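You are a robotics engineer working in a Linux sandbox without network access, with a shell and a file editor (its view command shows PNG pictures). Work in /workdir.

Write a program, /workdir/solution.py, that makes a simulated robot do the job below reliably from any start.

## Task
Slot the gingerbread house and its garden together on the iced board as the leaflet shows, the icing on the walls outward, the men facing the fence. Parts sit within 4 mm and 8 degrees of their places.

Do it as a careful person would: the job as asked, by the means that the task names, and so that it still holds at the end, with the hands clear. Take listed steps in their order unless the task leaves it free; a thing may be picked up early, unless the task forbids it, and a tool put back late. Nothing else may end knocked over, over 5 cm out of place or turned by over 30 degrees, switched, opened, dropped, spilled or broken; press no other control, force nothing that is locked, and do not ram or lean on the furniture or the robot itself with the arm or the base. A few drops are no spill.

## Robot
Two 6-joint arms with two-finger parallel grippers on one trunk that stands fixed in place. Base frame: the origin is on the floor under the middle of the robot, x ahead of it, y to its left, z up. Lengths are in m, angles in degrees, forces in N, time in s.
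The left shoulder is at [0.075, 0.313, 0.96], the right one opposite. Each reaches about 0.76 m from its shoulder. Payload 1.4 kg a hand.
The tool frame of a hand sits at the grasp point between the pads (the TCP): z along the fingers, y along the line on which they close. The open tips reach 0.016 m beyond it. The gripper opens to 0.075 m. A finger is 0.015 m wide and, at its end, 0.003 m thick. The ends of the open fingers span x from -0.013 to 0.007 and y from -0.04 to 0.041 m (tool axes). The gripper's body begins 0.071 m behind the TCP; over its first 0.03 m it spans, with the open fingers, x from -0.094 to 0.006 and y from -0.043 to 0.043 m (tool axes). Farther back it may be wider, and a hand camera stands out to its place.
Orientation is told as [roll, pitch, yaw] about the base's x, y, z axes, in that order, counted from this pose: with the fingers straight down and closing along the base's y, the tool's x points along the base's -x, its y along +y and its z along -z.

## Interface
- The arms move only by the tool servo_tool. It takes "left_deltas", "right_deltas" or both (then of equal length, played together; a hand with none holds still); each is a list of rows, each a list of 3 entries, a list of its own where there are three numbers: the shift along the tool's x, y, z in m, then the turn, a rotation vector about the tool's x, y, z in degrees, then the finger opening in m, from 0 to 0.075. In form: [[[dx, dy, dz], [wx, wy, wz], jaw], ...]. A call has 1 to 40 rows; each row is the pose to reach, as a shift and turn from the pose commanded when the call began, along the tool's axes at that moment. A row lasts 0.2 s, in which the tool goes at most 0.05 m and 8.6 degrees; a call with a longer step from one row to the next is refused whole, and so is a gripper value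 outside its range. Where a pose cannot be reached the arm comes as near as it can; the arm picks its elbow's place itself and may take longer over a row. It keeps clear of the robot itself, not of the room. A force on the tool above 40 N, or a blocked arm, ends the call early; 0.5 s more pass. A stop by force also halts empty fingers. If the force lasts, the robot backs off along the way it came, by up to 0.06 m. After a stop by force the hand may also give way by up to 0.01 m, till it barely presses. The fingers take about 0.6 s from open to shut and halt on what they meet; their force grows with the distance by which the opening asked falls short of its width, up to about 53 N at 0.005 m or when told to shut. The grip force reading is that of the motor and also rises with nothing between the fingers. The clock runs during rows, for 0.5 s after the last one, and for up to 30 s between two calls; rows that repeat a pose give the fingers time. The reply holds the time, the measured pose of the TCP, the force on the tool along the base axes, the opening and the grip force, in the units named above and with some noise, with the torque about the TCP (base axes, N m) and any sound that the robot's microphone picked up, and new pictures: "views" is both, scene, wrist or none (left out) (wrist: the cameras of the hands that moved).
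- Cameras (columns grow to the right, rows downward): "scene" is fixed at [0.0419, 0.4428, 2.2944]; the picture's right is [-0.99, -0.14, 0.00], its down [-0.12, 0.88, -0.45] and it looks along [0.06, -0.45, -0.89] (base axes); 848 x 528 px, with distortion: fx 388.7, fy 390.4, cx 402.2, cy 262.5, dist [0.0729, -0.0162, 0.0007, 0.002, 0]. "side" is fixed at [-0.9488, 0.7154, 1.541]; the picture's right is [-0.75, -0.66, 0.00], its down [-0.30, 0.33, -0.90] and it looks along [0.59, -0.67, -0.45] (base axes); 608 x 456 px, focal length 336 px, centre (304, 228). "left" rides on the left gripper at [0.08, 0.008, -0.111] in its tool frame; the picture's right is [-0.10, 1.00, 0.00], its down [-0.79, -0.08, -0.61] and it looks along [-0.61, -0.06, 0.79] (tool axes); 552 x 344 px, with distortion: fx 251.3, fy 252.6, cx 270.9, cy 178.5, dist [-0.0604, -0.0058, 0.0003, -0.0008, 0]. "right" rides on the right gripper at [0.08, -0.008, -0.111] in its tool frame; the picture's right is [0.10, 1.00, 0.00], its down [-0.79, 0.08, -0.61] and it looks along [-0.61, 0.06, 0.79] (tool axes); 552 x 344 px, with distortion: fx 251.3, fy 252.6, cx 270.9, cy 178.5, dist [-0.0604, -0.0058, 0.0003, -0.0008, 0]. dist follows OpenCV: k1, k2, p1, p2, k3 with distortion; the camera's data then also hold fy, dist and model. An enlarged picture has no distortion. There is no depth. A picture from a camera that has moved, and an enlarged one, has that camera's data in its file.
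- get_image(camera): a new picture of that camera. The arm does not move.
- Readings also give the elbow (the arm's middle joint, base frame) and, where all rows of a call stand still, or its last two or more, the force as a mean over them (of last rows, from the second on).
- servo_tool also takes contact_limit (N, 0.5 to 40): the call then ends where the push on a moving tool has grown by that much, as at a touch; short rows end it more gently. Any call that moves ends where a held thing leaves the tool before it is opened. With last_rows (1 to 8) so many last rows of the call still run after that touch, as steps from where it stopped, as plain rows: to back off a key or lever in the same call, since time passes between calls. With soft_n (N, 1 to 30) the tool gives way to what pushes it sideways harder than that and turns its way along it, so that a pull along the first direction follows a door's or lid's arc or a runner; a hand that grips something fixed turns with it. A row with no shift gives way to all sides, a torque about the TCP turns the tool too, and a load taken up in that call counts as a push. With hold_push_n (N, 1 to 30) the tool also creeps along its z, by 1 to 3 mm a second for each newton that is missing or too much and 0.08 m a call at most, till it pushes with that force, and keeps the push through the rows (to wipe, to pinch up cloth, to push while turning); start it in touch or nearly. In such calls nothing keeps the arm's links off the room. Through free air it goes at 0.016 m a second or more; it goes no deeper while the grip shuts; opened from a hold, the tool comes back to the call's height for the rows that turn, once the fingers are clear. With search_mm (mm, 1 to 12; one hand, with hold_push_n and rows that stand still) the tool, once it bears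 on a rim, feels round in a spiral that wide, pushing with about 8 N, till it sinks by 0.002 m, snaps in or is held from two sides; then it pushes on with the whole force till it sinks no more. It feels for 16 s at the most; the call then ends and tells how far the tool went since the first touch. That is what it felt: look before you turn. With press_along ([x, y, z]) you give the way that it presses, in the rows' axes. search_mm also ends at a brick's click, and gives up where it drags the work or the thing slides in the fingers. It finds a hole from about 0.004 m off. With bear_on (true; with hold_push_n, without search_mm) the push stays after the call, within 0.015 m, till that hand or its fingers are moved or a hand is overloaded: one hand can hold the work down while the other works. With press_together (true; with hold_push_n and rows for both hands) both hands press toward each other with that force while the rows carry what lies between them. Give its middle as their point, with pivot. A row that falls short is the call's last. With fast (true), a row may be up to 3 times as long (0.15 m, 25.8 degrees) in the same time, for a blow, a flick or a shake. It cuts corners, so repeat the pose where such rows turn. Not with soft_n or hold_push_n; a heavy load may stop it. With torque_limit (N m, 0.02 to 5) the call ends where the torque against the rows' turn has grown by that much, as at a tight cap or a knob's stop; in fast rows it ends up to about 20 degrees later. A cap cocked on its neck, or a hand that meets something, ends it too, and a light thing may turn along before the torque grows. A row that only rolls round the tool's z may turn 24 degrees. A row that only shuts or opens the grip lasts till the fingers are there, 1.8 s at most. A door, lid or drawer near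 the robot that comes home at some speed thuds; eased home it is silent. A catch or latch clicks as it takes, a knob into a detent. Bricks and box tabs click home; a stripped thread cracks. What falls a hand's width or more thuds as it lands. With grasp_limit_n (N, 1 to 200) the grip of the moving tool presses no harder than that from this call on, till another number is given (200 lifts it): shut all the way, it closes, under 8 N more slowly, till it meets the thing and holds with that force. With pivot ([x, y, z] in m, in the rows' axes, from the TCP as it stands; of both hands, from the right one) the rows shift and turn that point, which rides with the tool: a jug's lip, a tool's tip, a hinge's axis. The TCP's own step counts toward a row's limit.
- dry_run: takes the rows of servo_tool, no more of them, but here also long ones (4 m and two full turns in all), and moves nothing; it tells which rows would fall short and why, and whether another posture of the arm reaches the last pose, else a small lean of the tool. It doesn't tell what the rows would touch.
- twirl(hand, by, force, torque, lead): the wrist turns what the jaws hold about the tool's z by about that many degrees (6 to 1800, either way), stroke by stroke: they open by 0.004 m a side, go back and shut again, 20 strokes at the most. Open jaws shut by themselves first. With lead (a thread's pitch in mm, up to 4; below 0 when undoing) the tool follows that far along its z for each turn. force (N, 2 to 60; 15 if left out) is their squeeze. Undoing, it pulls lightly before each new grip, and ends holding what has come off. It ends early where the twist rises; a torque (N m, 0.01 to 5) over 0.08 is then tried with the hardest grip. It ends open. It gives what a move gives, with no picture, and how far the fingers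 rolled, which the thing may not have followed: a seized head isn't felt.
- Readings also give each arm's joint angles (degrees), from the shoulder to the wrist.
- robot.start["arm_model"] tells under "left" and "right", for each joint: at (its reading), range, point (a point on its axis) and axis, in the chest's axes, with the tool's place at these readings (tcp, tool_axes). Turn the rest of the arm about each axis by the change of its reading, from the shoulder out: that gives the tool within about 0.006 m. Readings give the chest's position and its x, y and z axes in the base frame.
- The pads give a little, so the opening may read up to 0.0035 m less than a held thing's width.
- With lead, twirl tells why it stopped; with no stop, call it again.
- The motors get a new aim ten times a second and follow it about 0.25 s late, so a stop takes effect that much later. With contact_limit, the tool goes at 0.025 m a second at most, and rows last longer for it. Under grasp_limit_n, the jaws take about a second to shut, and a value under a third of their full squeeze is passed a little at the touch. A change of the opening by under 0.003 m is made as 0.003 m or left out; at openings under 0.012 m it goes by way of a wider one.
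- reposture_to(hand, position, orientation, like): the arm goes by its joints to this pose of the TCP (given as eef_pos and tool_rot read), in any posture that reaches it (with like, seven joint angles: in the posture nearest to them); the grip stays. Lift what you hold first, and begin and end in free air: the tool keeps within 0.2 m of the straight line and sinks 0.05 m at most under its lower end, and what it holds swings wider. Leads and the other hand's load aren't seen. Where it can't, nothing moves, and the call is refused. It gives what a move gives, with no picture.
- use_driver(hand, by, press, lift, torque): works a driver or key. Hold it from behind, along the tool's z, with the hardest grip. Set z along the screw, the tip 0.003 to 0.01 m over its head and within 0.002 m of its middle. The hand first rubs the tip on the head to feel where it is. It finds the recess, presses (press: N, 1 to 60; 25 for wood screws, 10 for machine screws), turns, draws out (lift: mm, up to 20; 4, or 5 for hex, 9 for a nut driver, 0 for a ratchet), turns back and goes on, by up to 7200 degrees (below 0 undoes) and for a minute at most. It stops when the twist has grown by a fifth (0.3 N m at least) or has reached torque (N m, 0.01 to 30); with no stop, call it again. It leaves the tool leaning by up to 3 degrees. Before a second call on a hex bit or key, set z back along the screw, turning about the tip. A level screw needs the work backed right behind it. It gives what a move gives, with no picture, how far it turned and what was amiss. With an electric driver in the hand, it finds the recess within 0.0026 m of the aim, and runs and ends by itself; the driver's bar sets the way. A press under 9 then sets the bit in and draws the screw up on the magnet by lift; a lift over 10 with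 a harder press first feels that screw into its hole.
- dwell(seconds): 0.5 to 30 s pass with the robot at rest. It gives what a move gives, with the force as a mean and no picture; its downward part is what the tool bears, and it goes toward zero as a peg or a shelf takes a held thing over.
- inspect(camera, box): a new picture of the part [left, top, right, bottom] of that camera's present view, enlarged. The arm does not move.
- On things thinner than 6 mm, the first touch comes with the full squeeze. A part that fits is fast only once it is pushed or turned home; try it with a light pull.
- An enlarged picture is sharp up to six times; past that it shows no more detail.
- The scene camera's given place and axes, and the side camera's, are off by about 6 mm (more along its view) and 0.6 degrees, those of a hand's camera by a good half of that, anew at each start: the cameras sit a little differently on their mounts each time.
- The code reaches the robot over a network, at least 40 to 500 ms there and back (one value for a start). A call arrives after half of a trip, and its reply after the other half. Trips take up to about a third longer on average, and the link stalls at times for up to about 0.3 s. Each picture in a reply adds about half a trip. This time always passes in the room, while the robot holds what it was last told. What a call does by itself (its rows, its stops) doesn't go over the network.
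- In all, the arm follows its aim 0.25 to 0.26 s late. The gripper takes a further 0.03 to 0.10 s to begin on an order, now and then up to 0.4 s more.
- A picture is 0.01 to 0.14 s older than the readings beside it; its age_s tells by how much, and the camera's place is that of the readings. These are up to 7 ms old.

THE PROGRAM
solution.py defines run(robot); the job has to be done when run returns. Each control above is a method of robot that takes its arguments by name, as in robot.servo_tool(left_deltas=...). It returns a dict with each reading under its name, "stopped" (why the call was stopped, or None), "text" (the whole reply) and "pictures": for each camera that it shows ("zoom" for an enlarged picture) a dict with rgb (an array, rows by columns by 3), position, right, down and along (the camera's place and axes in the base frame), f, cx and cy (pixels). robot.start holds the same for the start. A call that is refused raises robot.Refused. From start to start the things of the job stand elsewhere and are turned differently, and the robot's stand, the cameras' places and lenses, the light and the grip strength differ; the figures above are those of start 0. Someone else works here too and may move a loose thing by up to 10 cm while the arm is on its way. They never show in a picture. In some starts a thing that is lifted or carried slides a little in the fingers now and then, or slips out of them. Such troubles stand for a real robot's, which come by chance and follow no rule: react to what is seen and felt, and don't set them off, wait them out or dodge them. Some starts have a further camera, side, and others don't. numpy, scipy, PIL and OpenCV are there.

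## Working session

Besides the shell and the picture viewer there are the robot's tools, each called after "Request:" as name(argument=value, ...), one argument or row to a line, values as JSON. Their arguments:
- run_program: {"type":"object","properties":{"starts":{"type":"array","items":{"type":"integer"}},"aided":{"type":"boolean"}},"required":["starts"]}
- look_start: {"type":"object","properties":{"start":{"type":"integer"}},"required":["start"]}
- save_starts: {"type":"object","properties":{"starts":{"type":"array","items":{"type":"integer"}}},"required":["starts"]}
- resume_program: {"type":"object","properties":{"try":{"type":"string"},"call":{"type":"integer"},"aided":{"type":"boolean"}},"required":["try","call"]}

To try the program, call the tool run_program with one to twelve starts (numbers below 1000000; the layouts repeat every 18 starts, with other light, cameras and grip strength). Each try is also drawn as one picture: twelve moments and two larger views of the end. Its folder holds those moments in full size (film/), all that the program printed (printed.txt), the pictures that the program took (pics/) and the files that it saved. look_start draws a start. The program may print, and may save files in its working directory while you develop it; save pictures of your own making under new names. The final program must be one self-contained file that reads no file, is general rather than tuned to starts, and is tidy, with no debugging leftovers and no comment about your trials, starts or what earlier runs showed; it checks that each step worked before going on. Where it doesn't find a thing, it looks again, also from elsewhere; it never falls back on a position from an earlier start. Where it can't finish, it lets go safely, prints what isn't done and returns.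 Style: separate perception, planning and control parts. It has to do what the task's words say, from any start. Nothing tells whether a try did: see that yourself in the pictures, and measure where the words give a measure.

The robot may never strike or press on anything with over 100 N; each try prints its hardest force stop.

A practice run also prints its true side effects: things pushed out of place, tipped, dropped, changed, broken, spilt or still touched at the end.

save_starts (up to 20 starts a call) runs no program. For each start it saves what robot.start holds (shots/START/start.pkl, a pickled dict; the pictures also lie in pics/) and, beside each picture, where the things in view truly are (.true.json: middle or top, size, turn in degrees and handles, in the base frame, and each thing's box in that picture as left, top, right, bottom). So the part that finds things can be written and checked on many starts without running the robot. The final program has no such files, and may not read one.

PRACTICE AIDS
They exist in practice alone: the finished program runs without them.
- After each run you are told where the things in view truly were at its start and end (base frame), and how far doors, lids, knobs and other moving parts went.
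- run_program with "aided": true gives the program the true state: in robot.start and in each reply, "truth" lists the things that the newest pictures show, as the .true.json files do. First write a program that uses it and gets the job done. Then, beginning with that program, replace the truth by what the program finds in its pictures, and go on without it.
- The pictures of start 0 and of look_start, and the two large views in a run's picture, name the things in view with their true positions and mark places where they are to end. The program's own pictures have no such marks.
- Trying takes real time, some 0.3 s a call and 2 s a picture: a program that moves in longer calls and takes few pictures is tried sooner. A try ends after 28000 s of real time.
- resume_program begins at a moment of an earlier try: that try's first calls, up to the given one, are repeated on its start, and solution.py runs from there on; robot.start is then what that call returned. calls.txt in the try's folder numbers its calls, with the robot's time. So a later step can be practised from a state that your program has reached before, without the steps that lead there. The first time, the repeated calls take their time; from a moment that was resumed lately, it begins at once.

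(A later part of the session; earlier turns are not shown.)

```bash
cd /workdir && cat src/f_control.py
```

```text
# ======================================================================================
# Control
# ======================================================================================

FRICTION = np.array([0.38, 0.79, 0.9, 0.74, 0.65, 0.68]) * DEG
SAG = np.array([0, 0.11, 0.14, 0.04, 0, 0]) * DEG
BACKLASH = np.array([0.16, 0.07, 0.03, 0.08, 0.1, 0.1]) * DEG
STIFFNESS = np.array([80, 80, 80, 10, 10, 10])
TOUCH_FORCE, SLAB_GRIP_FORCE = 7, 50


def friction(joints):
    """By how much each joint trails its command; the shoulder and the wrist do more so as they bear more."""
    upper_arm, hand = np.sin(joints[1]), np.sin(joints[1:4].sum())
    return FRICTION + np.array([0, 0.83 * upper_arm + 0.18 * hand, 0, 0.4 * hand, 0, 0]) * DEG


class Arm:
    """One arm. Goals are true poses of the tool; joint offsets, backlash and friction are allowed for here."""

    def __init__(self, robot, name):
        self.robot, self.name, self.side = robot, name, SIDES[name]
        self.tool = Body(name + " hand", GRIPPER)
        self.camera = Body("camera", None, CAMERA_MOUNTS[name], self.tool)
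        self.hold = Body("hold", None, None, self.tool)
        self.offsets, self.residual = np.zeros(6), np.eye(4)
        self.play = np.zeros(6)
        self.lag = np.zeros((2, 6))
        self.motors = joint_angles(self.side, self._reported(robot.start))
        self.command, self.jaw, self.squeeze = None, WIDE_OPEN, TOUCH_FORCE
        self.load = self.pinch = self.way_out = None
        self.read(robot.start)

    @property
    def links(self):
        return self.motors - self.play

    @property
    def joints(self):
        return self.links + self.offsets

    @property
    def held(self):
        """The pose of the held part in the tool's frame."""
        return self.hold.local @ self.load.local

    def _reported(self, reply):
        roll, pitch, yaw = np.array(reply[self.name + "_tool_rot"]) * DEG
        return pose(*reply[self.name + "_eef_pos"], yaw, pitch, roll) @ FINGERS_DOWN

    def _turn_motors(self, motors):
        self.play = np.clip(self.play + motors - self.motors, -BACKLASH, BACKLASH)
        self.motors = motors

    def read(self, reply):
        self._turn_motors(joint_angles(self.side, self._reported(reply)))
        self.opening = reply[self.name + "_grip_width"]
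        self.reckon()

    def reckon(self):
        """Set the tool's pose from the joints and from what the last picture showed."""
        self.tool.local = tool_pose(self.side, self.joints) @ self.residual

    def correct(self, T):
        """A picture shows that the tool is at this pose."""
        self.residual = inverse(tool_pose(self.side, self.joints)) @ T
        self.reckon()

    def solve(self, T):
        """Joint angles for one pose of the tool or for an array of them."""
        return joint_angles(self.side, T @ inverse(self.residual))

    def margin(self, joints):
        """Degrees by which the joints keep off their stops, or as much as the hand's room from the trunk is worth."""
        motors = joints - self.offsets
        return np.min([joint_margin(motors), joint_margin(joints) + 3, trunk_room(self.side, motors) * 650 - 4], axis=0)

    def within_range(self, joints):
        return np.clip(joints, *(JOINT_RANGE + [3 * DEG, -3 * DEG] + self.offsets[:, None]).T)

    def _take_command(self):
        """Rows count from the commanded pose, so make that known: command the pose at which the arm is."""
        self.command = self.motors - SAG
        T = tool_pose(self.side, self.command)
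        angles = Rotation.from_matrix((T @ FINGERS_DOWN)[:3, :3]).as_euler("xyz", degrees=True)
        try:
            self.read(self.robot.reposture_to(hand=self.name, position=T[:3, 3].tolist(), orientation=angles.tolist()))
        except self.robot.Refused:
            pass

    def _send(self, commands):
        """Play joint commands, a row each, or more rows where a step is too long for one."""
        if self.command is None:
            self._take_command()
        rows = [self.command]
        for command in np.clip(commands, *(JOINT_RANGE + [0.5 * DEG, -0.5 * DEG]).T):
            step = gap(*tool_pose(self.side, np.array([rows[-1], command])))
            count = 1 + int(max(np.linalg.norm(step[:3]) / 0.044, np.linalg.norm(step[3:]) / (7.6 * DEG)))
            rows += list(np.linspace(rows[-1], command, count + 1)[1:])
        for first in range(1, len(rows), 40):
            origin, *poses = tool_pose(self.side, np.array(rows[first - 1:first + 40]))
            deltas = [[step[:3].tolist(), (step[3:] / DEG).tolist(), self.jaw]
                      for step in (gap(origin, T) for T in poses)]
            try:
                reply = self.robot.servo_tool(**{self.name + "_deltas": deltas}, views="none",
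                                              grasp_limit_n=self.squeeze)
            except self.robot.Refused as refusal:
                self.command = None
                raise Setback(f"the {self.name} arm refused ({refusal})") from None
            if reply["stopped"] or "short" in reply["text"]:
                self.command = None
                self.read(reply)
                raise Setback(f"the {self.name} arm stopped ({reply['stopped'] or 'it fell short'})")
        self.command = rows[-1]
        return reply

    def follow(self, path):
        """Pass through joint angles, a row each. Returns the way (-1 to 1) in which each joint turned last."""
        way, last, motors, commands = np.zeros(6), self.joints, [], []
        for joints in path:
            way = np.clip(way + (joints - last) / (0.1 * DEG), -1, 1)
            motors.append(joints - self.offsets + BACKLASH * way + self.play * (1 - np.abs(way)))
            band = friction(joints) + (self.lag[1] - self.lag[0]) / 2
            commands.append(motors[-1] - SAG + self.lag.mean(0) + way * band)
            last = joints
        reply = self._send(commands + commands[-1:])
        for passed in motors[:-2]:
            self._turn_motors(passed)
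        self.read(reply)
        return way

    def line(self, *goals, pace=0.012):
        """Go straight from goal to goal, `pace` metres in a row."""
        poses = [self.tool.world]
        for goal in goals:
            start = poses[-1]
            step = gap(start, goal)
            count = 1 + int(max(np.linalg.norm(step[:3]), np.linalg.norm(step[3:]) * 0.12) / pace)
            poses += [start @ from_step(step * k / count) for k in range(1, count + 1)]
        return self.follow(self.within_range(self.solve(np.array(poses[1:]))))

    def settle(self, goal, points, tolerance, tries=2):
        """In free air, bring points that ride on the tool to their places at `goal`, learning the joints' lag."""
        for _ in range(tries):
            if np.linalg.norm(apply(goal, points) - apply(self.tool.world, points), axis=1).max() < tolerance:
                break
            way = self.line(goal)
            short = np.clip(self.solve(goal) - self.joints, -0.4 * DEG, 0.4 * DEG)
            self.lag = np.clip(self.lag + 0.25 * short * (way == [[-1], [1]]), -0.4 * DEG, 0.4 * DEG)

    def push(self, point, steps):
        """Pass through (pose, force, rows): at each pose, press on with the force at a point that rides on the tool."""
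        path = [self.joints]
        for T, force, rows in steps:
            joints, local = self.solve(T), force @ T[:3, :3]
            bend = np.r_[local, np.cross(point, local)] @ jacobian(self.side, joints) / STIFFNESS
            path += list(np.linspace(path[-1], joints + bend, rows + 1)[1:])
        self.follow(self.within_range(np.array(path[1:])))

    def drag(self, poses):
        """Take something that slides on the table through poses of the tool, pulling harder where it trails."""
        pull, limit = np.zeros(3), np.array([18, 18, 2.5])
        for number, T in enumerate([*poses, *[poses[-1]] * 5]):
            goal = self.solve(T)
            slopes = (np.kron(np.eye(2), T[:3, :3]) @ jacobian(self.side, goal))[[0, 1, 5]]
            self.follow(np.linspace(self.joints, goal, 5)[1:] + pull @ slopes / STIFFNESS)
            behind = slopes @ (goal - self.joints)
            if (np.abs(behind) > [0.06, 0.06, 30 * DEG]).any():
                raise Setback("it does not slide")
            if number >= len(poses) - 1 and (np.abs(behind) < [0.005, 0.005, 2 * DEG]).all():
                break
            pull = np.clip(pull + 0.9 * np.linalg.solve(slopes / STIFFNESS @ slopes.T, behind), -limit, limit)

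    def shut(self, width, squeeze):
        """Shut the fingers softly on something of this width, and only then squeeze it, step by step."""
        self.set_jaw(0)
        if not self.grips(width):
            raise Setback(f"the fingers shut to {self.opening / MM:.0f} mm instead of {width / MM:.0f}")
        for self.squeeze in np.linspace(TOUCH_FORCE, squeeze, 4)[1:].tolist():
            self.read(self._send([self.command]))

    def grips(self, width):
        return -0.0045 < self.opening - width < 0.002

    def take(self, part, grip):
        """Shut the fingers on a part that they have come to in a grip. It rides on the tool from now on."""
        target = part.world @ grip.pose
        self.shut(grip.pinch.width, grip.pinch.squeeze)
        off = gap(target, self.tool.world) * [1, 0, 1, 0, 1, 0]
        self.load, self.pinch, self.hold.local = part, grip.pinch, np.eye(4)
        part.parent, part.local, part.seat = self.hold, inverse(grip.pose @ from_step(off)), None

    def reach_in(self, target, clear, play, dip=0.0):
        """Come in on a pose from where it is clear, with the finger tips within `play` of their way."""
        tips, way = np.array([[0, 0, 0.01]]), unit(clear)
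        self.line(shifted(target, clear))
        self.settle(shifted(target, clear), tips, play)
        self.way_out = shifted(target, clear)
        for goal in (shifted(target, clear / 2), target):
            self.line(goal, pace=0.007)
            if (self.tool.world - goal)[:3, 3] @ way > 0.005:
                raise Setback("the fingers have met something")
        self.settle(shifted(target, -dip * way), tips, 0.0018 - dip / 2)

    def back_out(self):
        """Leave a tight place by the way that was kept for it."""
        if self.way_out is not None:
            way_out, self.way_out = self.way_out, None
            self.line(way_out, pace=0.007)

    def rest(self):
        """Stand still, pushing on nothing."""
        self.read(self._send([self.motors - SAG]))

    def set_jaw(self, opening):
        self.rest()
        self.jaw, self.squeeze = float(min(opening, WIDE_OPEN)), TOUCH_FORCE
        for _ in range(5):
            before = self.opening
            self.read(self._send([self.command]))
            if abs(self.opening - opening) < 0.002 or abs(self.opening - before) < 0.0005:
                break


class Seating:
    """Works a held part down into its place. Heights, shifts and forces are in the axes of that place."""

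    PRESS, NUDGE = 1.6, 1.8

    def __init__(self, arm, part, slab, goal):
        self.arm, self.part, self.slab, self.goal = arm, part, slab, goal
        self.slant, self.aim = Slant(), np.zeros(3)

    def tool(self, height, shift=0.0, turn=(0, 0, 0), corner=np.zeros(3)):
        """The tool's pose with the part so high over its place, shifted, and turned about a corner."""
        moved = from_step(np.r_[corner + self.aim + shift + height * UP, turn]) @ pose(*-corner)
        return self.slab.world @ self.goal @ moved @ inverse(self.arm.held)

    def slanted(self, slant, height, share=1.0):
        return self.tool(height, -slant.setbacks.sum(0), slant.turn * share, slant.corner)

    def start(self, height):
        return self.slanted(self.slant, height)

    def offset(self):
        """How far the corner that goes first is from its place."""
        return apply(inverse(self.slab.world @ self.goal) @ self.part.world, self.slant.corner) - self.slant.corner

    def height(self):
        return self.offset()[2]

    def push(self, steps):
        axes = (self.slab.world @ self.goal)[:3, :3]
        self.arm.push(apply(self.arm.held, self.slant.corner), [(T, axes @ force, rows) for T, force, rows in steps])

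    def sink(self, level, slant, presses=()):
        """Go down step by step to a height. Returns False if the part sticks above it, also to a light press
        and to these harder ones."""
        step, forces, stage = max(0.0045, self.part.kind.entry / 6), (0, self.PRESS, *presses), 0
        while self.height() > level + 0.002:
            before, force = self.height(), forces[stage]
            height = max(before - (0.002 if force else step), level - 0.001)
            self.push([(self.slanted(slant, height), -force * UP, 2 if force <= self.PRESS else 4)])
            if before - self.height() > min(step, before - level) / 2:
                stage *= force > self.PRESS
            elif force == forces[-1]:
                return False
            else:
                stage += 1
        return True

    def hover(self):
        """Hold the part, slanted, just over its opening. Returns whether it gets there."""
        height, (low, high) = self.part.kind.entry + 0.005, self.part.shape.box
        self.arm.line(self.start(max(height, self.height() - 0.008)), pace=0.008)
        if not self.sink(height + 0.002, self.slant):
            return False
        self.arm.settle(self.start(height), apply(self.arm.held, box_points(low, [*high[:2], low[2]], 1)), 0.003)
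        return True

    def enter(self):
        """Set the low corner into the opening, slide it up to the sides, and set the part upright."""
        slant, level = self.slant, self.part.kind.entry
        shift, down = -slant.setbacks.sum(0), -self.PRESS * UP
        steps = [(self.start(level - 0.002), 0 * UP, 3), (self.start(level - 0.002), down / 2, 1)]
        for way, setback in zip(slant.ways, slant.setbacks):
            shift = shift + setback + way * MM
            T = self.tool(level - 0.0025, shift, slant.turn, slant.corner)
            steps += [(T, self.NUDGE * way + down / 2, 4), (T, self.NUDGE * way + down / 2, 1),
                      (T, 0.3 * self.NUDGE * way + down, 2)]
        upright = self.tool(level - 0.004, shift, corner=slant.corner)
        self.push(steps + [(upright, 0.3 * self.NUDGE * slant.ways.sum(0) + down, 4)])

    def allow_for_slide(self):
        """A part that meets something just above its opening has slid down in the fingers by so much.
        Returns False if it is too high for that."""
        above = self.height() - self.part.kind.entry
        if 0.003 < above < 0.016:
            down = -above * (self.slab.world @ self.goal)[:3, 2] @ self.arm.tool.world[:3, :3]
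            self.arm.hold.local = shifted(self.arm.hold.local, down)
        return above < 0.016

    def work_home(self):
        """Bring the part in; where it sticks, lift it a little and try beside that spot. Returns whether it is home,
        which it also is if it has slid in the fingers and stops just as high as before, well inside its opening."""
        kind, slides, before = self.part.kind, len(self.slant.ways) > 0, np.inf
        for self.aim in kind.pecks:
            if self.height() < kind.entry - 0.009:
                self.arm.line(self.tool(self.height() + 0.006), pace=0.004)
            elif not (self.hover() or slides and self.allow_for_slide() and self.hover()):
                return False
            elif slides:
                self.enter()
            self.sink(0, Slant(), kind.presses if self.height() < kind.entry + 0.002 else ())
            height = self.height()
            if height < max(0.003, kind.entry / 5) or slides and height < 0.007 and abs(height - before) < 0.0012:
                return True
            before = height
            if slides and not self.allow_for_slide():
                return False
        return False

    def set_straight(self, goal):
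        """Bring the top of a part that is home to where it belongs, and with it the parts that it rests on."""
        self.goal, self.aim, self.slant = goal, np.zeros(3), Slant()
        height = self.height()
        for _ in range(3):
            if np.linalg.norm((self.tool(self.height()) - self.arm.tool.world)[:3, 3]) < 0.0013:
                break
            self.arm.line(self.tool(height), pace=0.003)
```

```bash
cd /workdir && cat src/g_job.py
```

```text
# ======================================================================================
# The job
# ======================================================================================

class Builder:
    """Does the job step by step, checks each step, and tries again where one has not worked."""

    def __init__(self, robot):
        self.arms = {name: Arm(robot, name) for name in SIDES}
        self.world = World(self.arms)
        self.eyes, self.planner = Eyes(robot, self.world), Planner(self.world)
        self.parked, self.attempts = set(), dict.fromkeys(self.world.parts, 0)

    # ---- moving about ----

    def move(self, arm, joints):
        self.parked.discard(arm)
        arm.back_out()
        arm.follow(self.planner.route(arm, arm.within_range(joints)))

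    def park(self, arm):
        if arm not in self.parked:
            self.move(arm, arm.solve(pose(0.3, 0.42 * arm.side, ARM_BASE[2]) @ FINGERS_DOWN))
            self.parked.add(arm)

    def travel(self, arm, joints):
        """Take an arm to joint angles, once the other arm is out of its way."""
        self.park(self.world.other(arm))
        self.move(arm, joints)

    def recover(self):
        """After a setback: note what has left the fingers, open them if they hold no part, and back out."""
        for arm in self.arms.values():
            if arm.jaw == 0:
                arm.rest()
            if arm.load is not None and not arm.grips(arm.pinch.width):
                self.world.lose(arm.load)
            if arm.load is None and arm.jaw == 0:
                arm.set_jaw(max(arm.opening + 0.006, 0.016))
            arm.back_out()

    def persist(self, what, step, tries):
        """Do a step, and after a setback do it again. Returns whether it has worked."""
        for number in range(tries + 1):
            try:
                if number:
                    self.recover()
                if number < tries:
                    step()
                    return True
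            except Setback as setback:
                print(f"{what}: {setback}")
        return False

    # ---- finding things ----

    def look_for(self, arm, points, distance, found, tries, used=(), **wishes):
        """Look at points from one side after another, till `found()` is true of the picture."""
        for _ in range(tries):
            self.park(self.world.other(arm))
            self.move(arm, self.planner.choose_view(arm, self.eyes.latest[arm], points, distance, used=used, **wishes))
            used = [*used, self.eyes.picture(arm).eye]
            if found():
                return True
        return False

    def find_slab(self, arm, slab, reach=0.135, turn=36 * DEG):
        eyes, points = self.eyes, apply(slab.world, slab.shape.sparse)
        if not self.look_for(arm, points, 0.36,
                             lambda: slab.found and eyes.track(arm, slab) or eyes.find(arm, slab, reach, turn), 4):
            raise Setback(f"the {slab.name} is nowhere to be seen")

    def spot(self, arm, part, centre):
        """Search the latest picture for a part that lies about, and make sure of it from another side unless it
        lies where it belongs. Returns whether it is there."""
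        world, eyes = self.world, self.eyes
        if not eyes.find_loose(arm, part, centre, 0.19):
            return False
        if world.at_home(part):
            return True
        slab = world.nearest_slab(part.middle)
        first = eyes.latest[arm].kept(slab, self.planner.hands)

        def again():
            earlier = [first] if eyes.track(arm, slab) else []
            return eyes.refit_loose(arm, part, [part.world], earlier)
        part.found = self.look_for(arm, apply(part.world, part.shape.sparse[::3]), 0.24, again, 2, [first.eye],
                                   along=part.world[:3, 2 if part.lies else 1], backdrop=slab)
        return part.found

    def find(self, part):
        """Find a part: in a slot near where it was last, or lying there, about a rack or about the board."""
        world, last = self.world, part.lost_at
        for slab, seat in ((world.board, part.goal), (world.racks[part.hand], part.home)) if last is not None else ():
            if np.linalg.norm(apply(slab.world @ seat, part.shape.middle)[:2] - last[:2]) < 0.04:
                part.parent, part.local, part.seat = slab, seat, seat
                part.found = self.examine(part) > LIKELY
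                if part.found:
                    return
                part.seat = None
        fronts = [world.front_of(hand) for hand in sorted(SIDES, key=lambda hand: hand != part.hand)]
        for centre in (last, fronts[0], np.mean(fronts, axis=0), fronts[1], world.board.world[:3, 3]):
            if centre is not None:
                centre = np.r_[centre[:2], world.floor(centre)]
                arm = self.arms[part.hand if abs(centre[1]) < 0.1 else "left" if centre[1] > 0 else "right"]

                def found():
                    self.eyes.track(arm, world.nearest_slab(centre))
                    return self.spot(arm, part, centre)
                if self.look_for(arm, centre + box_points((-0.12, -0.15, 0), (0.12, 0.15, 0), 0.04), 0.34, found, 2):
                    return
        raise Setback("it is nowhere to be seen")

    def first_look(self):
        """Learn what the pictures from the start tell: how the cameras sit, and perhaps where the board is."""
        eyes, board = self.eyes, self.world.board
        board.local = pose(0.43, 0, self.world.table + board.height)
        for arm in self.arms.values():
            eyes.calibrate(arm)
            if eyes.find(arm, board, *((0.06, 12 * DEG) if board.found else (0.18, np.pi))):
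                eyes.balance_on_board(arm)

    def survey(self):
        """Find the board, the racks with the parts in their slots, and the parts that lie loose."""
        world = self.world
        for hand, arm in self.arms.items():
            self.find_slab(arm, world.board, 0.18, np.pi)
            self.eyes.balance_on_board(arm)
            rack = world.racks[hand]
            if not rack.found:
                rack.local = pose(0.53, 0.35 * arm.side, world.table + rack.height, -90 * DEG)
            self.find_slab(arm, rack, 0.15)
        world.note_extent()
        for part in world.parts:
            if not part.found:
                self.persist(part.name, lambda: self.find(part), 2)

    def approach(self, arm, slab, target, clear):
        """Stop short of the pose `target()` and look at the slab under it, or else at the nearest one.
        Returns whether that pose is still the same."""
        before, short = target(), farther(clear, 0.02)
        self.travel(arm, arm.solve(shifted(before, short)))
        if slab is None:
            self.eyes.picture(arm)
            self.eyes.track(arm, self.world.nearest_slab(before[:3, 3]))
        elif not self.eyes.locate(arm, slab):
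            self.find_slab(arm, slab)
            self.travel(arm, arm.solve(shifted(target(), short)))
            self.eyes.picture(arm)
        return near(before, target())

    # ---- sliding the board and the racks ----

    def slide(self, slab, way):
        """Pinch a slab and slide it along a way, or as far along it as one grip reaches."""
        for part in self.planner.in_the_way(slab, self.planner.stages(slab, way)):
            self.persist(part.name, lambda: self.stow(part), 3)
        self.empty_hands()
        arm, grip, width, opening, count = self.planner.choose_handle(slab, self.planner.stages(slab, way))
        arm.jaw = opening
        if not self.approach(arm, slab, lambda: slab.world @ grip, UP * 0.035):
            raise Setback(f"the {slab.name} has been moved")
        arm.reach_in(slab.world @ grip, UP * 0.035, (opening - width) / 3)
        arm.shut(width, SLAB_GRIP_FORCE if width > THICK * MM else 18)
        grip = inverse(slab.world) @ arm.tool.world
        try:
            arm.drag(self.planner.stages(slab, way)[1:count] @ grip)
        finally:
            now = arm.tool.world @ inverse(grip)
            slab.local = pose(*now[:2, 3], slab.world[2, 3], yaw_of(now))
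            self.world.estimator.loosen(slab, 0.01, 4 * DEG)
        arm.set_jaw(opening)
        arm.way_out = shifted(arm.tool.world, UP * 0.055)
        arm.back_out()
        if not self.eyes.locate(arm, slab):
            self.find_slab(arm, slab)

    def arrange(self, slab, slack=0.022):
        """Slide a slab to where the arms reach all of it."""
        for _ in range(3):
            way = self.planner.working_place(slab, slack)
            if way is not None:
                self.slide(slab, way)

    def restore(self, rack):
        """Slide a rack back to where it lay, as far as the board leaves room."""
        for _ in range(3):
            short = (rack.lay_at - rack.world)[:2, 3]
            if short[0] > 0.012 and np.linalg.norm(short) > 0.025:
                self.slide(rack, [shifted(rack.world, [short[0], 0, 0])])

    # ---- getting a part into a hand ----

    def grasp(self, part, grip):
        """Pinch a part where it is."""
        if grip is None:
            raise Setback("no grip reaches it")
        arm, pinch, eyes, planned = grip.arm, grip.pinch, self.eyes, part.world
        arm.jaw = grip.opening

        def approach():
            if not self.approach(arm, part.parent, lambda: part.world @ grip.pose, part.world[:3, :3] @ pinch.clear):
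                raise Setback("it has been moved")
        approach()
        if not (eyes.refit_loose(arm, part, [part.world]) if part.seat is None else eyes.refit_seated(arm, part)):
            if part.seat is None or self.examine(part) < DOUBTFUL:
                self.world.lose(part)
                raise Setback("it is not where it was")
            approach()
        if not near(planned, part.world, 25, 15):
            raise Setback("it lies differently")
        lift = part.world[:3, 2] * (part.kind.rise + 0.01) if part.fitted else UP * 0.045
        play = (grip.opening - pinch.width) / 4
        try:
            arm.reach_in(part.world @ grip.pose, part.world[:3, :3] @ pinch.clear, play, pinch.dip)
            arm.take(part, grip)
        except Setback:
            if not part.fitted:
                self.world.lose(part)
            raise
        arm.way_out = shifted(arm.tool.world, lift)

    def pick_up(self, part, goals):
        """Take a part in the best grip for the goals. If there is none, make room for the fingers and try later."""
        world, planner = self.world, self.planner
        grip = planner.direct_grip(part, goals) or planner.any_grip(part, goals)
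        if grip is None and part.seat is None:
            other = world.neighbour(part)
            if other is not None and other.fitted:
                self.stow(other)
            elif other is not None:
                self.grasp(other, planner.any_grip(other))
                self.put_down(world.holder(other))
                self.find(other)
            world.lose(part)
        self.grasp(part, grip)

    def watch(self, arm, later):
        """Bring the other hand's camera to where it sees the held part from the side, clear of the holding hand
        now and at a later pose. Returns that arm, or None if there is no such place."""
        watcher, points = self.world.other(arm), apply(arm.load.world, arm.load.shape.sparse[::3])
        try:
            watcher.jaw = WIDE_OPEN
            self.move(watcher, self.planner.choose_view(
                watcher, self.eyes.latest[watcher], points, 0.28, arm.tool.world[:3, 1],
                avoid=[Body("hand", GRIPPER, later)], backdrop=self.world.board))
        except Setback:
            return None
        return watcher

    def align(self, arm, watcher, slab):
        if not self.eyes.align(arm, watcher, arm.load, slab):
            self.find_slab(self.world.other(arm), slab)
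            raise Setback(f"the {slab.name} was out of sight")

    def show(self, arm):
        """Show the held part to the other hand's camera, to see how it sits in the fingers."""
        self.travel(arm, self.planner.choose_showing(arm))
        self.align(arm, self.watch(arm, arm.tool.world), self.world.board)

    def hand_over(self, giver, goals):
        part, taker = giver.load, self.world.other(giver)
        self.show(giver)
        meeting, grip = self.planner.choose_meeting(giver, goals)
        self.travel(giver, giver.solve(meeting @ inverse(giver.held)))
        taker.jaw, clear = grip.opening, part.world[:3, :3] @ grip.pinch.clear
        self.move(taker, taker.solve(shifted(part.world @ grip.pose, farther(clear, PASSING))))
        self.eyes.refit_held(taker, part)
        taker.reach_in(part.world @ grip.pose, clear, (grip.opening - grip.pinch.width) / 4)
        taker.take(part, grip)
        giver.load, taker.way_out = None, None
        giver.set_jaw(giver.pinch.openings[0])
        giver.way_out = shifted(giver.tool.world, part.world[:3, :3] @ farther(giver.pinch.clear, PASSING))
        giver.back_out()

    def fetch(self, part, slab, place):
        """Get a part into a hand that can put it in a place on a slab. Returns that arm, and the place as it suits."""
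        world, planner, places = self.world, self.planner, place @ part.kind.turns
        self.empty_hands(part)
        for _ in range(4):
            if not part.found:
                self.find(part)
            if world.holder(part) is None:
                self.pick_up(part, slab.world @ places)
            arm = world.holder(part)
            if arm.pinch is part.kind.pinch:
                goal = planner.choose_goal(arm, part, inverse(arm.held), slab.world @ places, 1)
                if goal is not None:
                    return arm, places[goal[1]]
            if part.lies:
                self.lay(part, world.racks[arm.name], planner.choose_layover(arm, slab.world @ places))
            else:
                self.hand_over(arm, slab.world @ places)
        raise Setback("no hand holds it the right way")

    # ---- putting it in ----

    def bring_over(self, seating):
        """Bring a held part over its place, and see how it sits in the fingers. The other hand's camera sees that
        best: at the place itself if the part faces it there, or else on the way. Returns that arm if it stays."""
        arm, part = seating.arm, seating.part
        height = part.kind.rise + 0.008
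        faces = seating.slab is self.world.board and abs(seating.tool(0)[1, 1]) > 0.7
        if not faces:
            self.show(arm)
        seating.slant = self.planner.choose_slant(seating, self.attempts[part])
        self.attempts[part] += 1
        self.travel(arm, arm.solve(seating.start(height)))
        watcher = self.watch(arm, seating.tool(0)) if faces else None
        self.align(arm, watcher, seating.slab)
        if np.linalg.norm(gap(arm.tool.world, seating.start(height))[:3]) > 0.03:
            raise Setback(f"the {seating.slab.name} has been moved")
        return watcher

    def carry(self, part, slab, place):
        """Take a part, work it into a place on a slab and let go of it. Returns the arm that watches, if any."""
        arm, goal = self.fetch(part, slab, place)
        seating = Seating(arm, part, slab, goal)
        watcher = self.bring_over(seating)
        if slab is self.world.board:
            seating.goal = shifted(goal, part.follows())
        arm.way_out = shifted(seating.start(part.kind.rise), UP * 0.005)
        if not seating.work_home():
            raise Setback("it does not go in")
        self.let_go(seating, goal)
        return watcher

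    def let_go(self, seating, goal):
        arm, part, pinch = seating.arm, seating.part, seating.arm.pinch
        seating.set_straight(goal)
        arm.set_jaw(self.planner.widest(part, pinch, arm.tool.world, pinch.room + 0.002) or pinch.openings[-1])
        arm.load, part.parent, part.local, part.seat = None, seating.slab, goal, goal
        arm.way_out = shifted(arm.tool.world, part.world[:3, :3] @ farther(pinch.clear, 0.015))
        arm.back_out()

    def lay(self, part, rack, place):
        """Put a part on a rack or in one of its slots."""
        self.carry(part, rack, place)
        if part.lies:
            part.local, part.seat = place, None

    def stow(self, part):
        self.lay(part, self.world.racks[part.hand], part.home)

    def put_down(self, arm):
        """Lay the held part down wherever there is room."""
        spot = self.planner.choose_spot(arm)
        self.travel(arm, arm.solve(shifted(spot, UP * 0.04)))
        arm.way_out = arm.tool.world
        arm.line(spot, pace=0.005)
        arm.set_jaw(arm.pinch.openings[0])
        self.world.lose(arm.load)
        arm.back_out()

    def empty_hands(self, keep=None):
        for part in self.world.parts:
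            if part is not keep and self.world.holder(part) is not None:
                self.persist(part.name, lambda: self.stow(part), 1)
            if part is not keep and self.world.holder(part) is not None:
                self.put_down(self.world.holder(part))

    def uncover(self, part):
        """Take off what lies on a part."""
        for other in self.world.upon(part)[::-1]:
            if other.fitted:
                self.uncover(other)
                self.stow(other)

    # ---- checking ----

    def examine(self, part, watcher=None):
        """Look how a part sits in its seat: in the watching arm's latest picture, and from other sides unless
        that shows it sitting well. Returns how well it is seen there."""
        eyes, arm, seen = self.eyes, self.arms[part.hand], []

        def sits(viewer):
            seen.append((eyes.examine(viewer, part), part.local))
            return seen[-1][0] > LIKELY and part.sits()
        if watcher is not None and sits(watcher) or self.look_for(
                arm, apply(part.world, part.shape.sparse[::3]), 0.24, lambda: eyes.track(arm, part.parent) and sits(arm),
                2, along=part.world[:3, 2 if part.lies else 1], backdrop=part.parent):
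            return seen[-1][0]
        if not seen:
            self.find_slab(arm, part.parent)
            raise Setback(f"the {part.parent.name} was out of sight")
        score, part.local = highest(seen)
        return score

    def verify(self, part, watcher=None):
        """See that a part is down in its seat, and set it straight if it leans or has shifted there."""
        board = self.world.board
        for last in (False, False, True):
            if self.examine(part, watcher) < DOUBTFUL:
                self.world.lose(part)
                raise Setback("it is not in its place")
            if not part.is_down():
                raise Setback("it is not down in its place")
            if part.sits() or last:
                return
            goal, watcher = part.seat, None
            self.grasp(part, self.planner.direct_grip(part, board.world @ goal[None]))
            self.let_go(Seating(self.world.holder(part), part, board, goal), goal)

    def review(self):
        """Look once more at all parts that later work may have disturbed. Returns those that need more work."""
        world, eyes, board = self.world, self.eyes, self.world.board
        unsure = [part for part in world.parts if part.fitted and (part.lies or not world.upon(part))]
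        for arm in self.arms.values():
            points = np.vstack([apply(part.world, part.shape.sparse[::12]) for part in unsure or [board]])
            if unsure and self.look_for(arm, points, 0.3, lambda: eyes.locate(arm, board), 2, backdrop=board):
                unsure = [part for part in unsure if not eyes.confirm(arm, part)]
        return [part for part in world.parts
                if not part.fitted or part in unsure and not (self.examine(part) > DOUBTFUL and part.sits())]

    # ---- the whole ----

    def fit(self, part):
        """Put a part in its place on the board, and see that it and the parts under it stand straight."""
        world, watcher = self.world, None
        if not part.found:
            self.find(part)
        if not (part.fitted and part.is_down()):
            self.uncover(part)
            for slab in (world.racks[part.hand], world.board) if world.holder(part) is None else ():
                self.persist(slab.name, lambda: self.arrange(slab, 0.04), 2)
            watcher = self.carry(part, world.board, part.goal)
        if watcher is not None and not self.eyes.locate(watcher, world.board):
            watcher = None
        self.verify(part, watcher)
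        for support in part.rests_on if not part.lies else ():
            self.persist(support.name, lambda: self.verify(support, None if watcher in self.parked else watcher), 1)

    def build(self):
        """Do the job. Returns the parts that are not in their places."""
        world = self.world
        pending = list(world.parts)

        def review():
            pending[:] = self.review()
        self.first_look()
        if not self.persist("survey", self.survey, 3):
            return pending
        for slab in world.slabs[::-1]:
            self.persist(slab.name, lambda: self.arrange(slab), 5)
        for _ in range(4):
            while pending and self.persist(pending[0].name, lambda: self.fit(pending[0]), 8):
                pending.pop(0)
            if pending or not self.persist("review", review, 3) or not pending:
                break
        return pending

    def tidy_up(self):
        """Let go of everything, slide the racks back and take the hands away."""
        self.persist("hands", self.empty_hands, 2)
        for rack in self.world.racks.values():
            if rack.lay_at is not None:
                self.persist(rack.name, lambda: self.restore(rack), 3)
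        for arm in self.arms.values():
            self.persist(arm.name + " arm", lambda: self.park(arm), 2)


def run(robot):
    builder = Builder(robot)
    undone = builder.build()
    builder.tidy_up()
    print("Not done: " + ", ".join(part.name for part in undone) if undone else "All parts are in their places.")
```

```bash
cd /workdir && cat src/b_kit.py
```

```text
# ======================================================================================
# The kit: shapes of its parts, and their places in the racks and on the board (mm)
# ======================================================================================
# A biscuit's frame: origin in the middle of its foot, x along it, z up, icing toward -y.
# The board's frame: origin in the middle of its top, x along it, the fence toward -y.
# A rack's frame: origin on its top under the gable, axes as those of the biscuits in it.

WHITE, WOOD, GINGER, RED, GREEN, CANDY, STRIPE, BLACK = range(8)
THICK = 7.0
SLOT = 8.0
SLOT_DEPTH = 12.0
ROOF_PITCH = 40 * DEG
APEX = 125.0


def mirrored(half):
    return [*half, *((-x, y) for x, y in half[::-1] if x != 0)]


def rectangle(x, y, width, depth):
    return [(x + a * width / 2, y + b * depth / 2) for a, b in ((-1, -1), (1, -1), (1, 1), (-1, 1))]


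def arc(x, y, radius, first=0, last=345, count=24):
    return [(x + radius * np.cos(a), y + radius * np.sin(a)) for a in np.linspace(first, last, count) * DEG]


def biscuit(half, holes=(), colour=GINGER):
    return Shape(Prism(mirrored(half), holes, "y", -THICK / 2, THICK / 2, colour))


def on_slope(down, out):
    """The point of a gable's outline that lies so far down from its apex and so far out from its slope."""
    cos, sin = np.cos(ROOF_PITCH), np.sin(ROOF_PITCH)
    return down * cos + out * sin, APEX - down * sin + out * cos


def gable(holes):
    peg = [on_slope(*p) for p in ((30.5, 0), (30.5, 7), (28, 10), (21, 10), (18.5, 7), (18.5, 0))]
    return biscuit([(55, 0), (56, 2), (56, 78), (44.2, 87.9), (44.2, 48), (35.8, 48), (35.8, 84), (34.5, 96),
                    *peg, (0, APEX)], holes)


def rack_shape(side, slots):
    holes = [arc(side * x, y, 6.7) if length is None else rectangle(side * x, y, length, SLOT)
             for x, y, length in slots]
    return Shape(Prism(rectangle(side * 45, -110, 240, 280), holes, "z", -17, 0, WOOD))


DOOR_GABLE = gable([mirrored([(12, 12), *arc(0, 47, 12, 0, 90, 4)[:-1], (0, 59)])])
WINDOW_GABLE = gable([])
WALL = biscuit([(30.6, 0), (31.8, 4), (31.8, 36), (40.2, 36), (40.2, 4), (41.4, 0), (52, 0), (52, 72)])
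DOOR = biscuit([(11.5, 0), (12.5, 2), *arc(0, 44.5, 12.5, 0, 90, 5)[:-1], (0, 57)], colour=RED)
SHORT_TREE = biscuit([(13, 0), (14, 2), (14, 20), (28, 20), (17.8, 42.6), (22.8, 42.6), (12, 68), (5.4, 68),
                      (4.2, 64), (4.2, 44)], colour=GREEN)
TALL_TREE = biscuit([(4.2, 32), (4.2, 4), (5.4, 0), (14, 0), (14, 8), (28, 8), (17.8, 30.6), (22.8, 30.6),
                     (12.5, 54.6), (17, 54.6), (0, 86)], colour=GREEN)
MAN = biscuit([(15, 0), (16, 2), (16, 15), (15, 16), (9.2, 42), *arc(18.5, 48.2, 6.2, -90, 90, 5), (5.5, 54.4),
               *arc(0, 66, 11.8, -50, 90, 7)[:-1], (0, 77.8)], [[(-3, 15), (3, 15), (0, 27)]])
FENCE = biscuit([(37, 0), (38, 2), (38, 36), (28.5, 46), (19, 36), (9.5, 46), (0, 36)])
POST = Shape(Prism(arc(0, 0, 6), [], "z", 0, 60, CANDY))
RIDGE_STICK = Shape(Prism(arc(0, 0, 6), [], "x", -50, 50, CANDY))
# A roof's frame: origin in the middle of its underside, x toward the eave, y along the ridge.
ROOF_HOLE, KNOB = -20.0, -5.0
ROOF = Shape(Prism(rectangle(0, 0, 86, 112), [rectangle(ROOF_HOLE, y, 14.3, 9.2) for y in (-36, 36)], "z", 0, THICK,
                   GINGER),
             Prism(arc(KNOB, 0, 10), [], "z", THICK, 20, RED), Prism(arc(KNOB, 0, 8), [], "z", 20, 23, RED))

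BOARD_SLOTS = [(0, 76, 113.4, SLOT), (0, 4, 113.4, SLOT), (19, -17, SLOT, 26.2), (-108, 35, 29.2, SLOT),
               (108, 20, 33.2, SLOT), (-70, -45, 33.2, SLOT), (-88, -90, 77.4, SLOT), (88, -90, 77.4, SLOT)]
BOARD = Shape(Prism([p for x, y, a in ((128, 98, 0), (-128, 98, 90), (-128, -98, 180), (128, -98, 270))
                     for p in arc(x, y, 12, a, a + 90, 4)],
                    [rectangle(*slot) for slot in BOARD_SLOTS] + [arc(x, -90, 6.7) for x in (-28, 28)],
                    "z", -SLOT_DEPTH, 0, WHITE))
RACK_SLOTS = [(0, 0, 114), (0, -60, 106), (115, -60, 33.2), (-15, -115, 78), (135, -115, None), (115, 0, 29.5)]
RACKS = {"left": rack_shape(1, RACK_SLOTS + [(70, -115, 26.5)]), "right": rack_shape(-1, RACK_SLOTS)}
# The room that the fingers leave to the rails of the ridge stick's cradle, on the right rack.
CRADLE = Shape(Prism(rectangle(-115, -195, 21, 56), [], "z", -17, 7, WOOD), spacing=10)


# Where the fingers can pinch a slab to slide it: x, y, the width between them, and how high their tips are.
BOARD_HANDLES = [(0, 40, 64, -9), (-40, 40, 64, -9), (40, 40, 64, -9), (-70, -67.5, 37, -9), (-70, -102, 16, -9),
                 (70, -102, 16, -9)]
RACK_HANDLES = [(5, -115, THICK, 8), (30, -30, 52, -9), (5, -87.5, 47, -9)]


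class Slab(Body):
    """The board or a rack: it lies loose on the table, its top `height` above it."""

    def __init__(self, name, shape, height, handles):
        super().__init__(name, shape)
        self.height, self.handles = height * MM, np.array(handles) * MM
        self.found, self.lay_at = False, None

    def covers(self, point):
        local = apply(inverse(self.world), point)[:2]
        return bool(((local > self.shape.box[0, :2]) & (local < self.shape.box[1, :2])).all())


class Slant:
    """A way into an opening: one corner of the foot goes first, set back from its place, and is then slid up to
    one side of the opening after another. Each slide is given by its heading, the corner's distance from the
    part's middle that way, the setback, and the angle by which the part leans that way."""

    def __init__(self, *slides):
        heading, reach, setback, lean = np.array(slides, float).reshape(-1, 4).T[..., None]
        self.ways = np.c_[np.cos(heading * DEG), np.sin(heading * DEG), 0 * heading]
        self.corner, self.setbacks = (self.ways * reach * MM).sum(0), self.ways * setback * MM
        self.turn = (np.cross(UP, self.ways) * lean * DEG).sum(0)


def corners_first(foot):
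    """The four slants of a small biscuit with a foot of this half width."""
    tip = np.arctan(1.75 / foot) / DEG + 1
    return [Slant((across, THICK / 2, 3.5, 8), (along, foot, 2.5, tip)) for across in (90, 270) for along in (0, 180)]


EDGES_FIRST = [Slant((across, THICK / 2, 3.5, 8)) for across in (90, 270)]


class Pinch:
    """A way to hold a part (mm, degrees).

    spots: where (x, z) the fingers may take it; width and squeeze: what is then between them, and with what force.
    side: the roll and pitch from the part's z to the line along which the hand comes. headings, tilt: its turns
    about that line, and its greatest lean. spares: by how much more the fingers open, best first. They keep `room`
    from other things; below 0 they may graze what the part lies on. slip: how the part may shift in them.
    tips: if given, their very ends take the spot, and reach so far past it; they feel `dip` farther for the floor.
    """

    def __init__(self, shape, spots, width=THICK, squeeze=18, side=(0, 0), headings=(0, 180), tilt=55,
                 spares=(24, 16, 9), room=1, slip=((5, 0.7, 5), (1, 6, 1.5)), tips=None, dip=0):
        self.width, self.squeeze, self.room, self.dip = width * MM, squeeze, room * MM, dip * MM
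        self.openings, self.slip = np.add(width, spares) * MM, spread(*slip)
        frame, grips, costs = pose(roll=side[0] * DEG, pitch=side[1] * DEG), [], []
        self.way = frame[:3, 2]
        for x, z in spots:
            for heading in headings:
                for lean in range(-tilt, tilt + 1, 5):
                    spot = placed(x, 0, z) @ frame
                    grip = pose(yaw=heading * DEG) @ pose(pitch=lean * DEG) @ FINGERS_DOWN
                    if tips is not None:
                        grip, fingers = grip @ pose(z=-0.011), gripper_points(self.openings[-1])
                        grip[2, 3] -= apply(grip, fingers)[:, 2].min() + tips * MM
                        if shape.distance(apply(spot @ grip, fingers)).min() < 0:
                            continue
                    grips.append(spot @ grip)
                    costs.append(0.12 * abs(lean) + 0.08 * max(abs(x) - abs(spots[0][0]), 0))
        self.grips, self.costs = np.array(grips), np.array(costs)
        self.clear = self.way * ((shape.points @ self.way).max() - (self.grips[:, :3, 3] @ self.way).min() + 0.022)


def by_edges(shape, width, *spots, across=0, spares=(16, 9), tips=5.5):
    """The pinches by which a part is picked up when it lies flat, on its front or on its back."""
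    return [Pinch(shape, spots, width, 14, (roll, across), (90, 270), 40, spares, -3, ((4, 1.5, 4), (6, 8, 4)), tips, 1.5)
            for roll in (90, -90)]


def by_faces(shape):
    """The pinches of a biscuit by its faces from all round it, beginning at its foot."""
    inside = box_points(*shape.box * [1, 0, 1], 1.5 * MM)
    inside, pinches = inside[shape.distance(inside) < -0.0033] / MM, []
    for pitch in (180, 135, -135, 90, -90, 45, -45):
        depth = inside @ pose(pitch=pitch * DEG)[:3, 2]
        rim = inside[depth > depth.max() - 1][:, ::2]
        shares = np.array([0.5, 0.15, 0.85] if np.ptp(rim, axis=0).max() > 16 else [0.5])
        pinches.append(Pinch(shape, rim[(shares * len(rim)).astype(int)], side=(0, pitch), tilt=45))
    return pinches


class Kind:
    """How one kind of part is held and put in (mm, degrees).

    pinch: how it is held to put it in; edges: how it is picked up if it lies flat. turns, rolls: turns about its z and its
    x that leave it as it was. It comes down along its z: it is clear of everything `rise` above its place, and meets
    its opening `entry` above it, at one of the `slants`; where it sticks, it is tried at the `pecks` (x, y) beside
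    that. joint: the point at which it meets the parts under it. play: the spread of its pose when it is in its
    place. leans: how far it may lean once it has tipped in its slot. presses: the forces to try if it is a tight
    fit. stances: the roll and pitch at which it may lie about, first the one at which it lies flat.
    """

    def __init__(self, shape, pinch, edges=(), slants=(Slant(),), turns=(0,), rolls=(0,), rise=22, entry=SLOT_DEPTH,
                 pecks=((2, 0), (-2, 0)), joint=(0, 0, 34), play=((0.5, 0.5, 0.4), (2, 0.4, 0.5)), leans=(6, 12),
                 presses=(), stances=((90, 0), (0, 0), (22, 0), (45, 0), (68, 0), (108, 0), (0, 90))):
        self.shape, self.pinch, self.slants = shape, pinch, slants
        self.pinches = [pinch, *(by_faces(shape) if pinch.width == THICK * MM else ()), *edges]
        self.rise, self.entry, self.joint = rise * MM, entry * MM, np.array(joint) * MM
        self.pecks = np.array([(x, y, 0) for x, y in ((0, 0), *pecks)]) * MM
        self.play, self.leans, self.presses = spread(*play), np.array(leans) * DEG, presses
        self.turns = np.array([pose(yaw=turn * DEG, roll=roll * DEG) for turn in turns for roll in rolls])
        self.one_sided = len(turns) == 1 and shape is not ROOF
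        self.stances = [self._lying(*stance) for stance in stances]
        self.resting = [self._lying(*each) for each in ((0, 0), (90, 0), (-90, 0), (0, 90), (0, -90))[:5 if edges else 1]]

    def _lying(self, roll, pitch):
        """The part's pose when it lies at these angles with its middle over the origin of a level frame."""
        T = pose(pitch=pitch * DEG, roll=roll * DEG)
        return shifted(T, -np.r_[apply(T, self.shape.middle)[:2], apply(T, self.shape.points)[:, 2].min()])

    def leanings(self, count=None):
        """The poses, from its seat, in which the part may be left leaning, by the first few of its leans or by all."""
        return [pose(z=0.006, roll=side * lean) @ pose(z=-0.006) for lean in self.leans[:count] for side in (-1, 1)]

    def hangings(self):
        """The poses, from its seat, in which it may be left too high: all of it, or either end."""
        depth, size = min(self.entry, SLOT_DEPTH * MM), np.ptp(self.shape.box, axis=0)[:2]
        tip = np.eye(3)[1 - size.argmax()] * min(depth / size.max(), 8 * DEG)
        return [pose(z=depth), *(from_step(np.r_[UP * depth / 2, side * tip]) for side in (0, -1, 1))]


class Part(Body):
    """A piece of the kit. `home` is its place in its hand's rack and `goal` its place on the board, where it may
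    rest on other parts and lie over still others. `seat` is the place in which it now sits, if any."""

    def __init__(self, name, kind, hand, home, goal, rests_on=(), lies_over=()):
        super().__init__(name, kind.shape)
        self.kind, self.hand, self.goal = kind, hand, goal
        self.rests_on, self.covers = rests_on, [*rests_on, *lies_over]
        self.lies = self.shape in (ROOF, RIDGE_STICK)
        self.home = placed(SIDES[hand] * home[0], *home[1:])
        self.found, self.lost_at = False, None
        self.seat = None if self.lies else self.home

    @property
    def fitted(self):
        return self.seat is not None and self.parent.shape is BOARD

    @property
    def middle(self):
        return apply(self.world, self.shape.middle)

    @property
    def done(self):
        return self.fitted and self.sits()

    def follows(self):
        """The shift by which the parts that it rests on have taken its goal along."""
        point = apply(self.goal, self.kind.joint)
        moves = [apply(each.local @ inverse(each.seat), point) - point for each in self.rests_on if each.fitted]
        return np.mean(moves or [0 * point], axis=0) * [1, 1, 0]

    def misplacement(self):
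        """How far its middle is from that of its seat, and the turn between them, in the seat's axes."""
        off, middle = inverse(self.seat) @ self.local, self.shape.middle
        return apply(off, middle) - middle, to_step(off)[3:]

    def is_down(self):
        shift, turn = self.misplacement()
        return abs(shift[2]) < 0.003 and np.linalg.norm(shift[:2] * [1, 0.3]) < 0.005 and abs(turn[1]) < 8 * DEG

    def sits(self):
        shift, turn = self.misplacement()
        upright = (abs(turn[0]) < self.kind.leans / 2).all()
        return np.linalg.norm(shift) < 0.003 and np.linalg.norm(turn) < 5 * DEG and upright


def kit_kinds():
    """Each kind of part, by its shape."""
    either_way, any_way, narrow = (0, 180), range(0, 360, 15), (4.5,)
    kinds = [
        *(Kind(shape, Pinch(shape, [(0, 113)]), by_edges(shape, 11.8, (-50.1, 66), (50.1, 66), spares=narrow),
               EDGES_FIRST, leans=(3.5, 7.5, 11.5)) for shape in (DOOR_GABLE, WINDOW_GABLE)),
        Kind(WALL, Pinch(WALL, [(0, 66), (-12, 66), (12, 66)]),
             by_edges(WALL, 63.6, (0, 18), spares=narrow) + by_edges(WALL, 11.8, (-46.1, 18), (46.1, 18), spares=narrow),
             [Slant((90, 0, 1, 0))], rise=94, entry=44, pecks=[(x, 0) for x in (1.8, -1.8, 3.4, -3.4)],
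             play=((0.8, 0.6, 0.6), (1.2, 0.6, 0.6))),
        Kind(DOOR, Pinch(DOOR, [(0, 52), (-5, 52), (5, 52), (-9, 50), (9, 50)]),
             by_edges(DOOR, 25, (0, 36), (0, 12)) + by_edges(DOOR, 57, (0, 28.5), across=90),
             corners_first(11.5), either_way),
        Kind(ROOF, Pinch(ROOF, [(KNOB, 23)], 20, 13, headings=any_way, tilt=40), rise=24, entry=10,
             pecks=[(0, y) for y in (1.5, -1.5, 0, 2.8, -2.8)], joint=(ROOF_HOLE, 0, 8),
             play=((1.2, 2.5, 0.8), (0.7, 1.2, 0.8)), leans=(), stances=((0, 0), (22, 0), (-22, 0), (0, 22), (0, -22))),
        Kind(RIDGE_STICK,
             Pinch(RIDGE_STICK, [(x, 0) for x in (0, -18, 18, -37, 37, -44, 44)], 12, tilt=40, room=-2.5, tips=5),
             turns=either_way, rolls=(0, -10, 10, -20, 20), rise=20, entry=4, pecks=(), joint=(0, 0, 0),
             play=((3, 1, 1), (0, 1, 1)), leans=(), stances=((0, 0), (0, 16))),
        Kind(SHORT_TREE, Pinch(SHORT_TREE, [(0, 48)]),
             by_edges(SHORT_TREE, 56, (0, 21)) + by_edges(SHORT_TREE, 28, (0, 8)) + by_edges(SHORT_TREE, 45.6, (0, 43)),
             corners_first(13), either_way),
        Kind(TALL_TREE, Pinch(TALL_TREE, [(0, 76)]),
             by_edges(TALL_TREE, 56, (0, 9)) + by_edges(TALL_TREE, 45.6, (0, 31)) + by_edges(TALL_TREE, 34, (0, 55)),
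             turns=either_way, rise=66, entry=56, pecks=((1.6, 1.6), (-1.6, -1.6), (1.6, -1.6), (-1.6, 1.6)),
             play=((0.8, 0.8, 0.5), (1.5, 1.5, 2))),
        Kind(MAN, Pinch(MAN, [(0, 68)]),
             by_edges(MAN, 49.4, (0, 48.2)) + by_edges(MAN, 32, (0, 9)) + by_edges(MAN, 23.6, (0, 66)), corners_first(15)),
        Kind(FENCE, Pinch(FENCE, [(0, 35)]),
             by_edges(FENCE, 46, (-9.5, 23), (9.5, 23), (-28.5, 23), (28.5, 23), across=90), EDGES_FIRST, either_way),
        Kind(POST, Pinch(POST, [(0, 52)], 12, 24, headings=any_way, tilt=30),
             by_edges(POST, 12, (0, 14), (0, 30), (0, 46), tips=6),
             [Slant((heading, 6, 3, 14)) for heading in range(0, 360, 45)], any_way, pecks=((0, 1.5), (0, -1.5)),
             play=((0.5, 0.5, 1), (2.5, 2.5, 0)), leans=(), presses=(5, 8, 11, 14))]
    return {kind.shape: kind for kind in kinds}


def kit_parts():
    """All parts, in the order in which the leaflet puts them together."""
    kinds, foot = kit_kinds(), -SLOT_DEPTH
    slope = placed(0, 0, APEX + foot) @ pose(pitch=ROOF_PITCH) @ placed(24.5 - ROOF_HOLE, 0)
    gables = [Part("door gable", kinds[DOOR_GABLE], "left", (0, 0, foot), placed(0, 4, foot)),
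              Part("window gable", kinds[WINDOW_GABLE], "right", (0, 0, foot), placed(0, 76, foot, 180))]
    walls = [Part("left wall", kinds[WALL], "left", (0, -60, foot), placed(-40, 40, 0, -90), gables),
             Part("right wall", kinds[WALL], "right", (0, -60, foot), placed(40, 40, 0, 90), gables)]
    roofs = [Part("left roof", kinds[ROOF], "left", (0, -190, 0, 0), placed(0, 40, 0, 180) @ slope, gables, walls)]
    roofs += [Part("right roof", kinds[ROOF], "right", (0, -190, 0, 0), placed(0, 40) @ slope, roofs[:1])]
    trunk = Part("short tree", kinds[SHORT_TREE], "left", (115, 0, foot), placed(-108, 35, foot))
    return [
        *gables,
        *walls,
        Part("door", kinds[DOOR], "left", (70, -115, foot), placed(19, -17, foot, 90)),
        *roofs,
        Part("ridge stick", kinds[RIDGE_STICK], "right", (115, -195, 6, 90), placed(0, 40, APEX + foot + 7, 90), roofs),
        trunk,
        Part("tall tree", kinds[TALL_TREE], "right", (115, 0, foot), placed(-108, 35, 0, 90), [trunk]),
        Part("left man", kinds[MAN], "left", (115, -60, foot), placed(-70, -45, foot)),
        Part("right man", kinds[MAN], "right", (115, -60, foot), placed(108, 20, foot)),
        Part("left fence", kinds[FENCE], "left", (-15, -115, foot), placed(-88, -90, foot)),
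        Part("right fence", kinds[FENCE], "right", (-15, -115, foot), placed(88, -90, foot)),
        Part("left post", kinds[POST], "left", (135, -115, foot), placed(-28, -90, foot)),
        Part("right post", kinds[POST], "right", (135, -115, foot), placed(28, -90, foot))]
```

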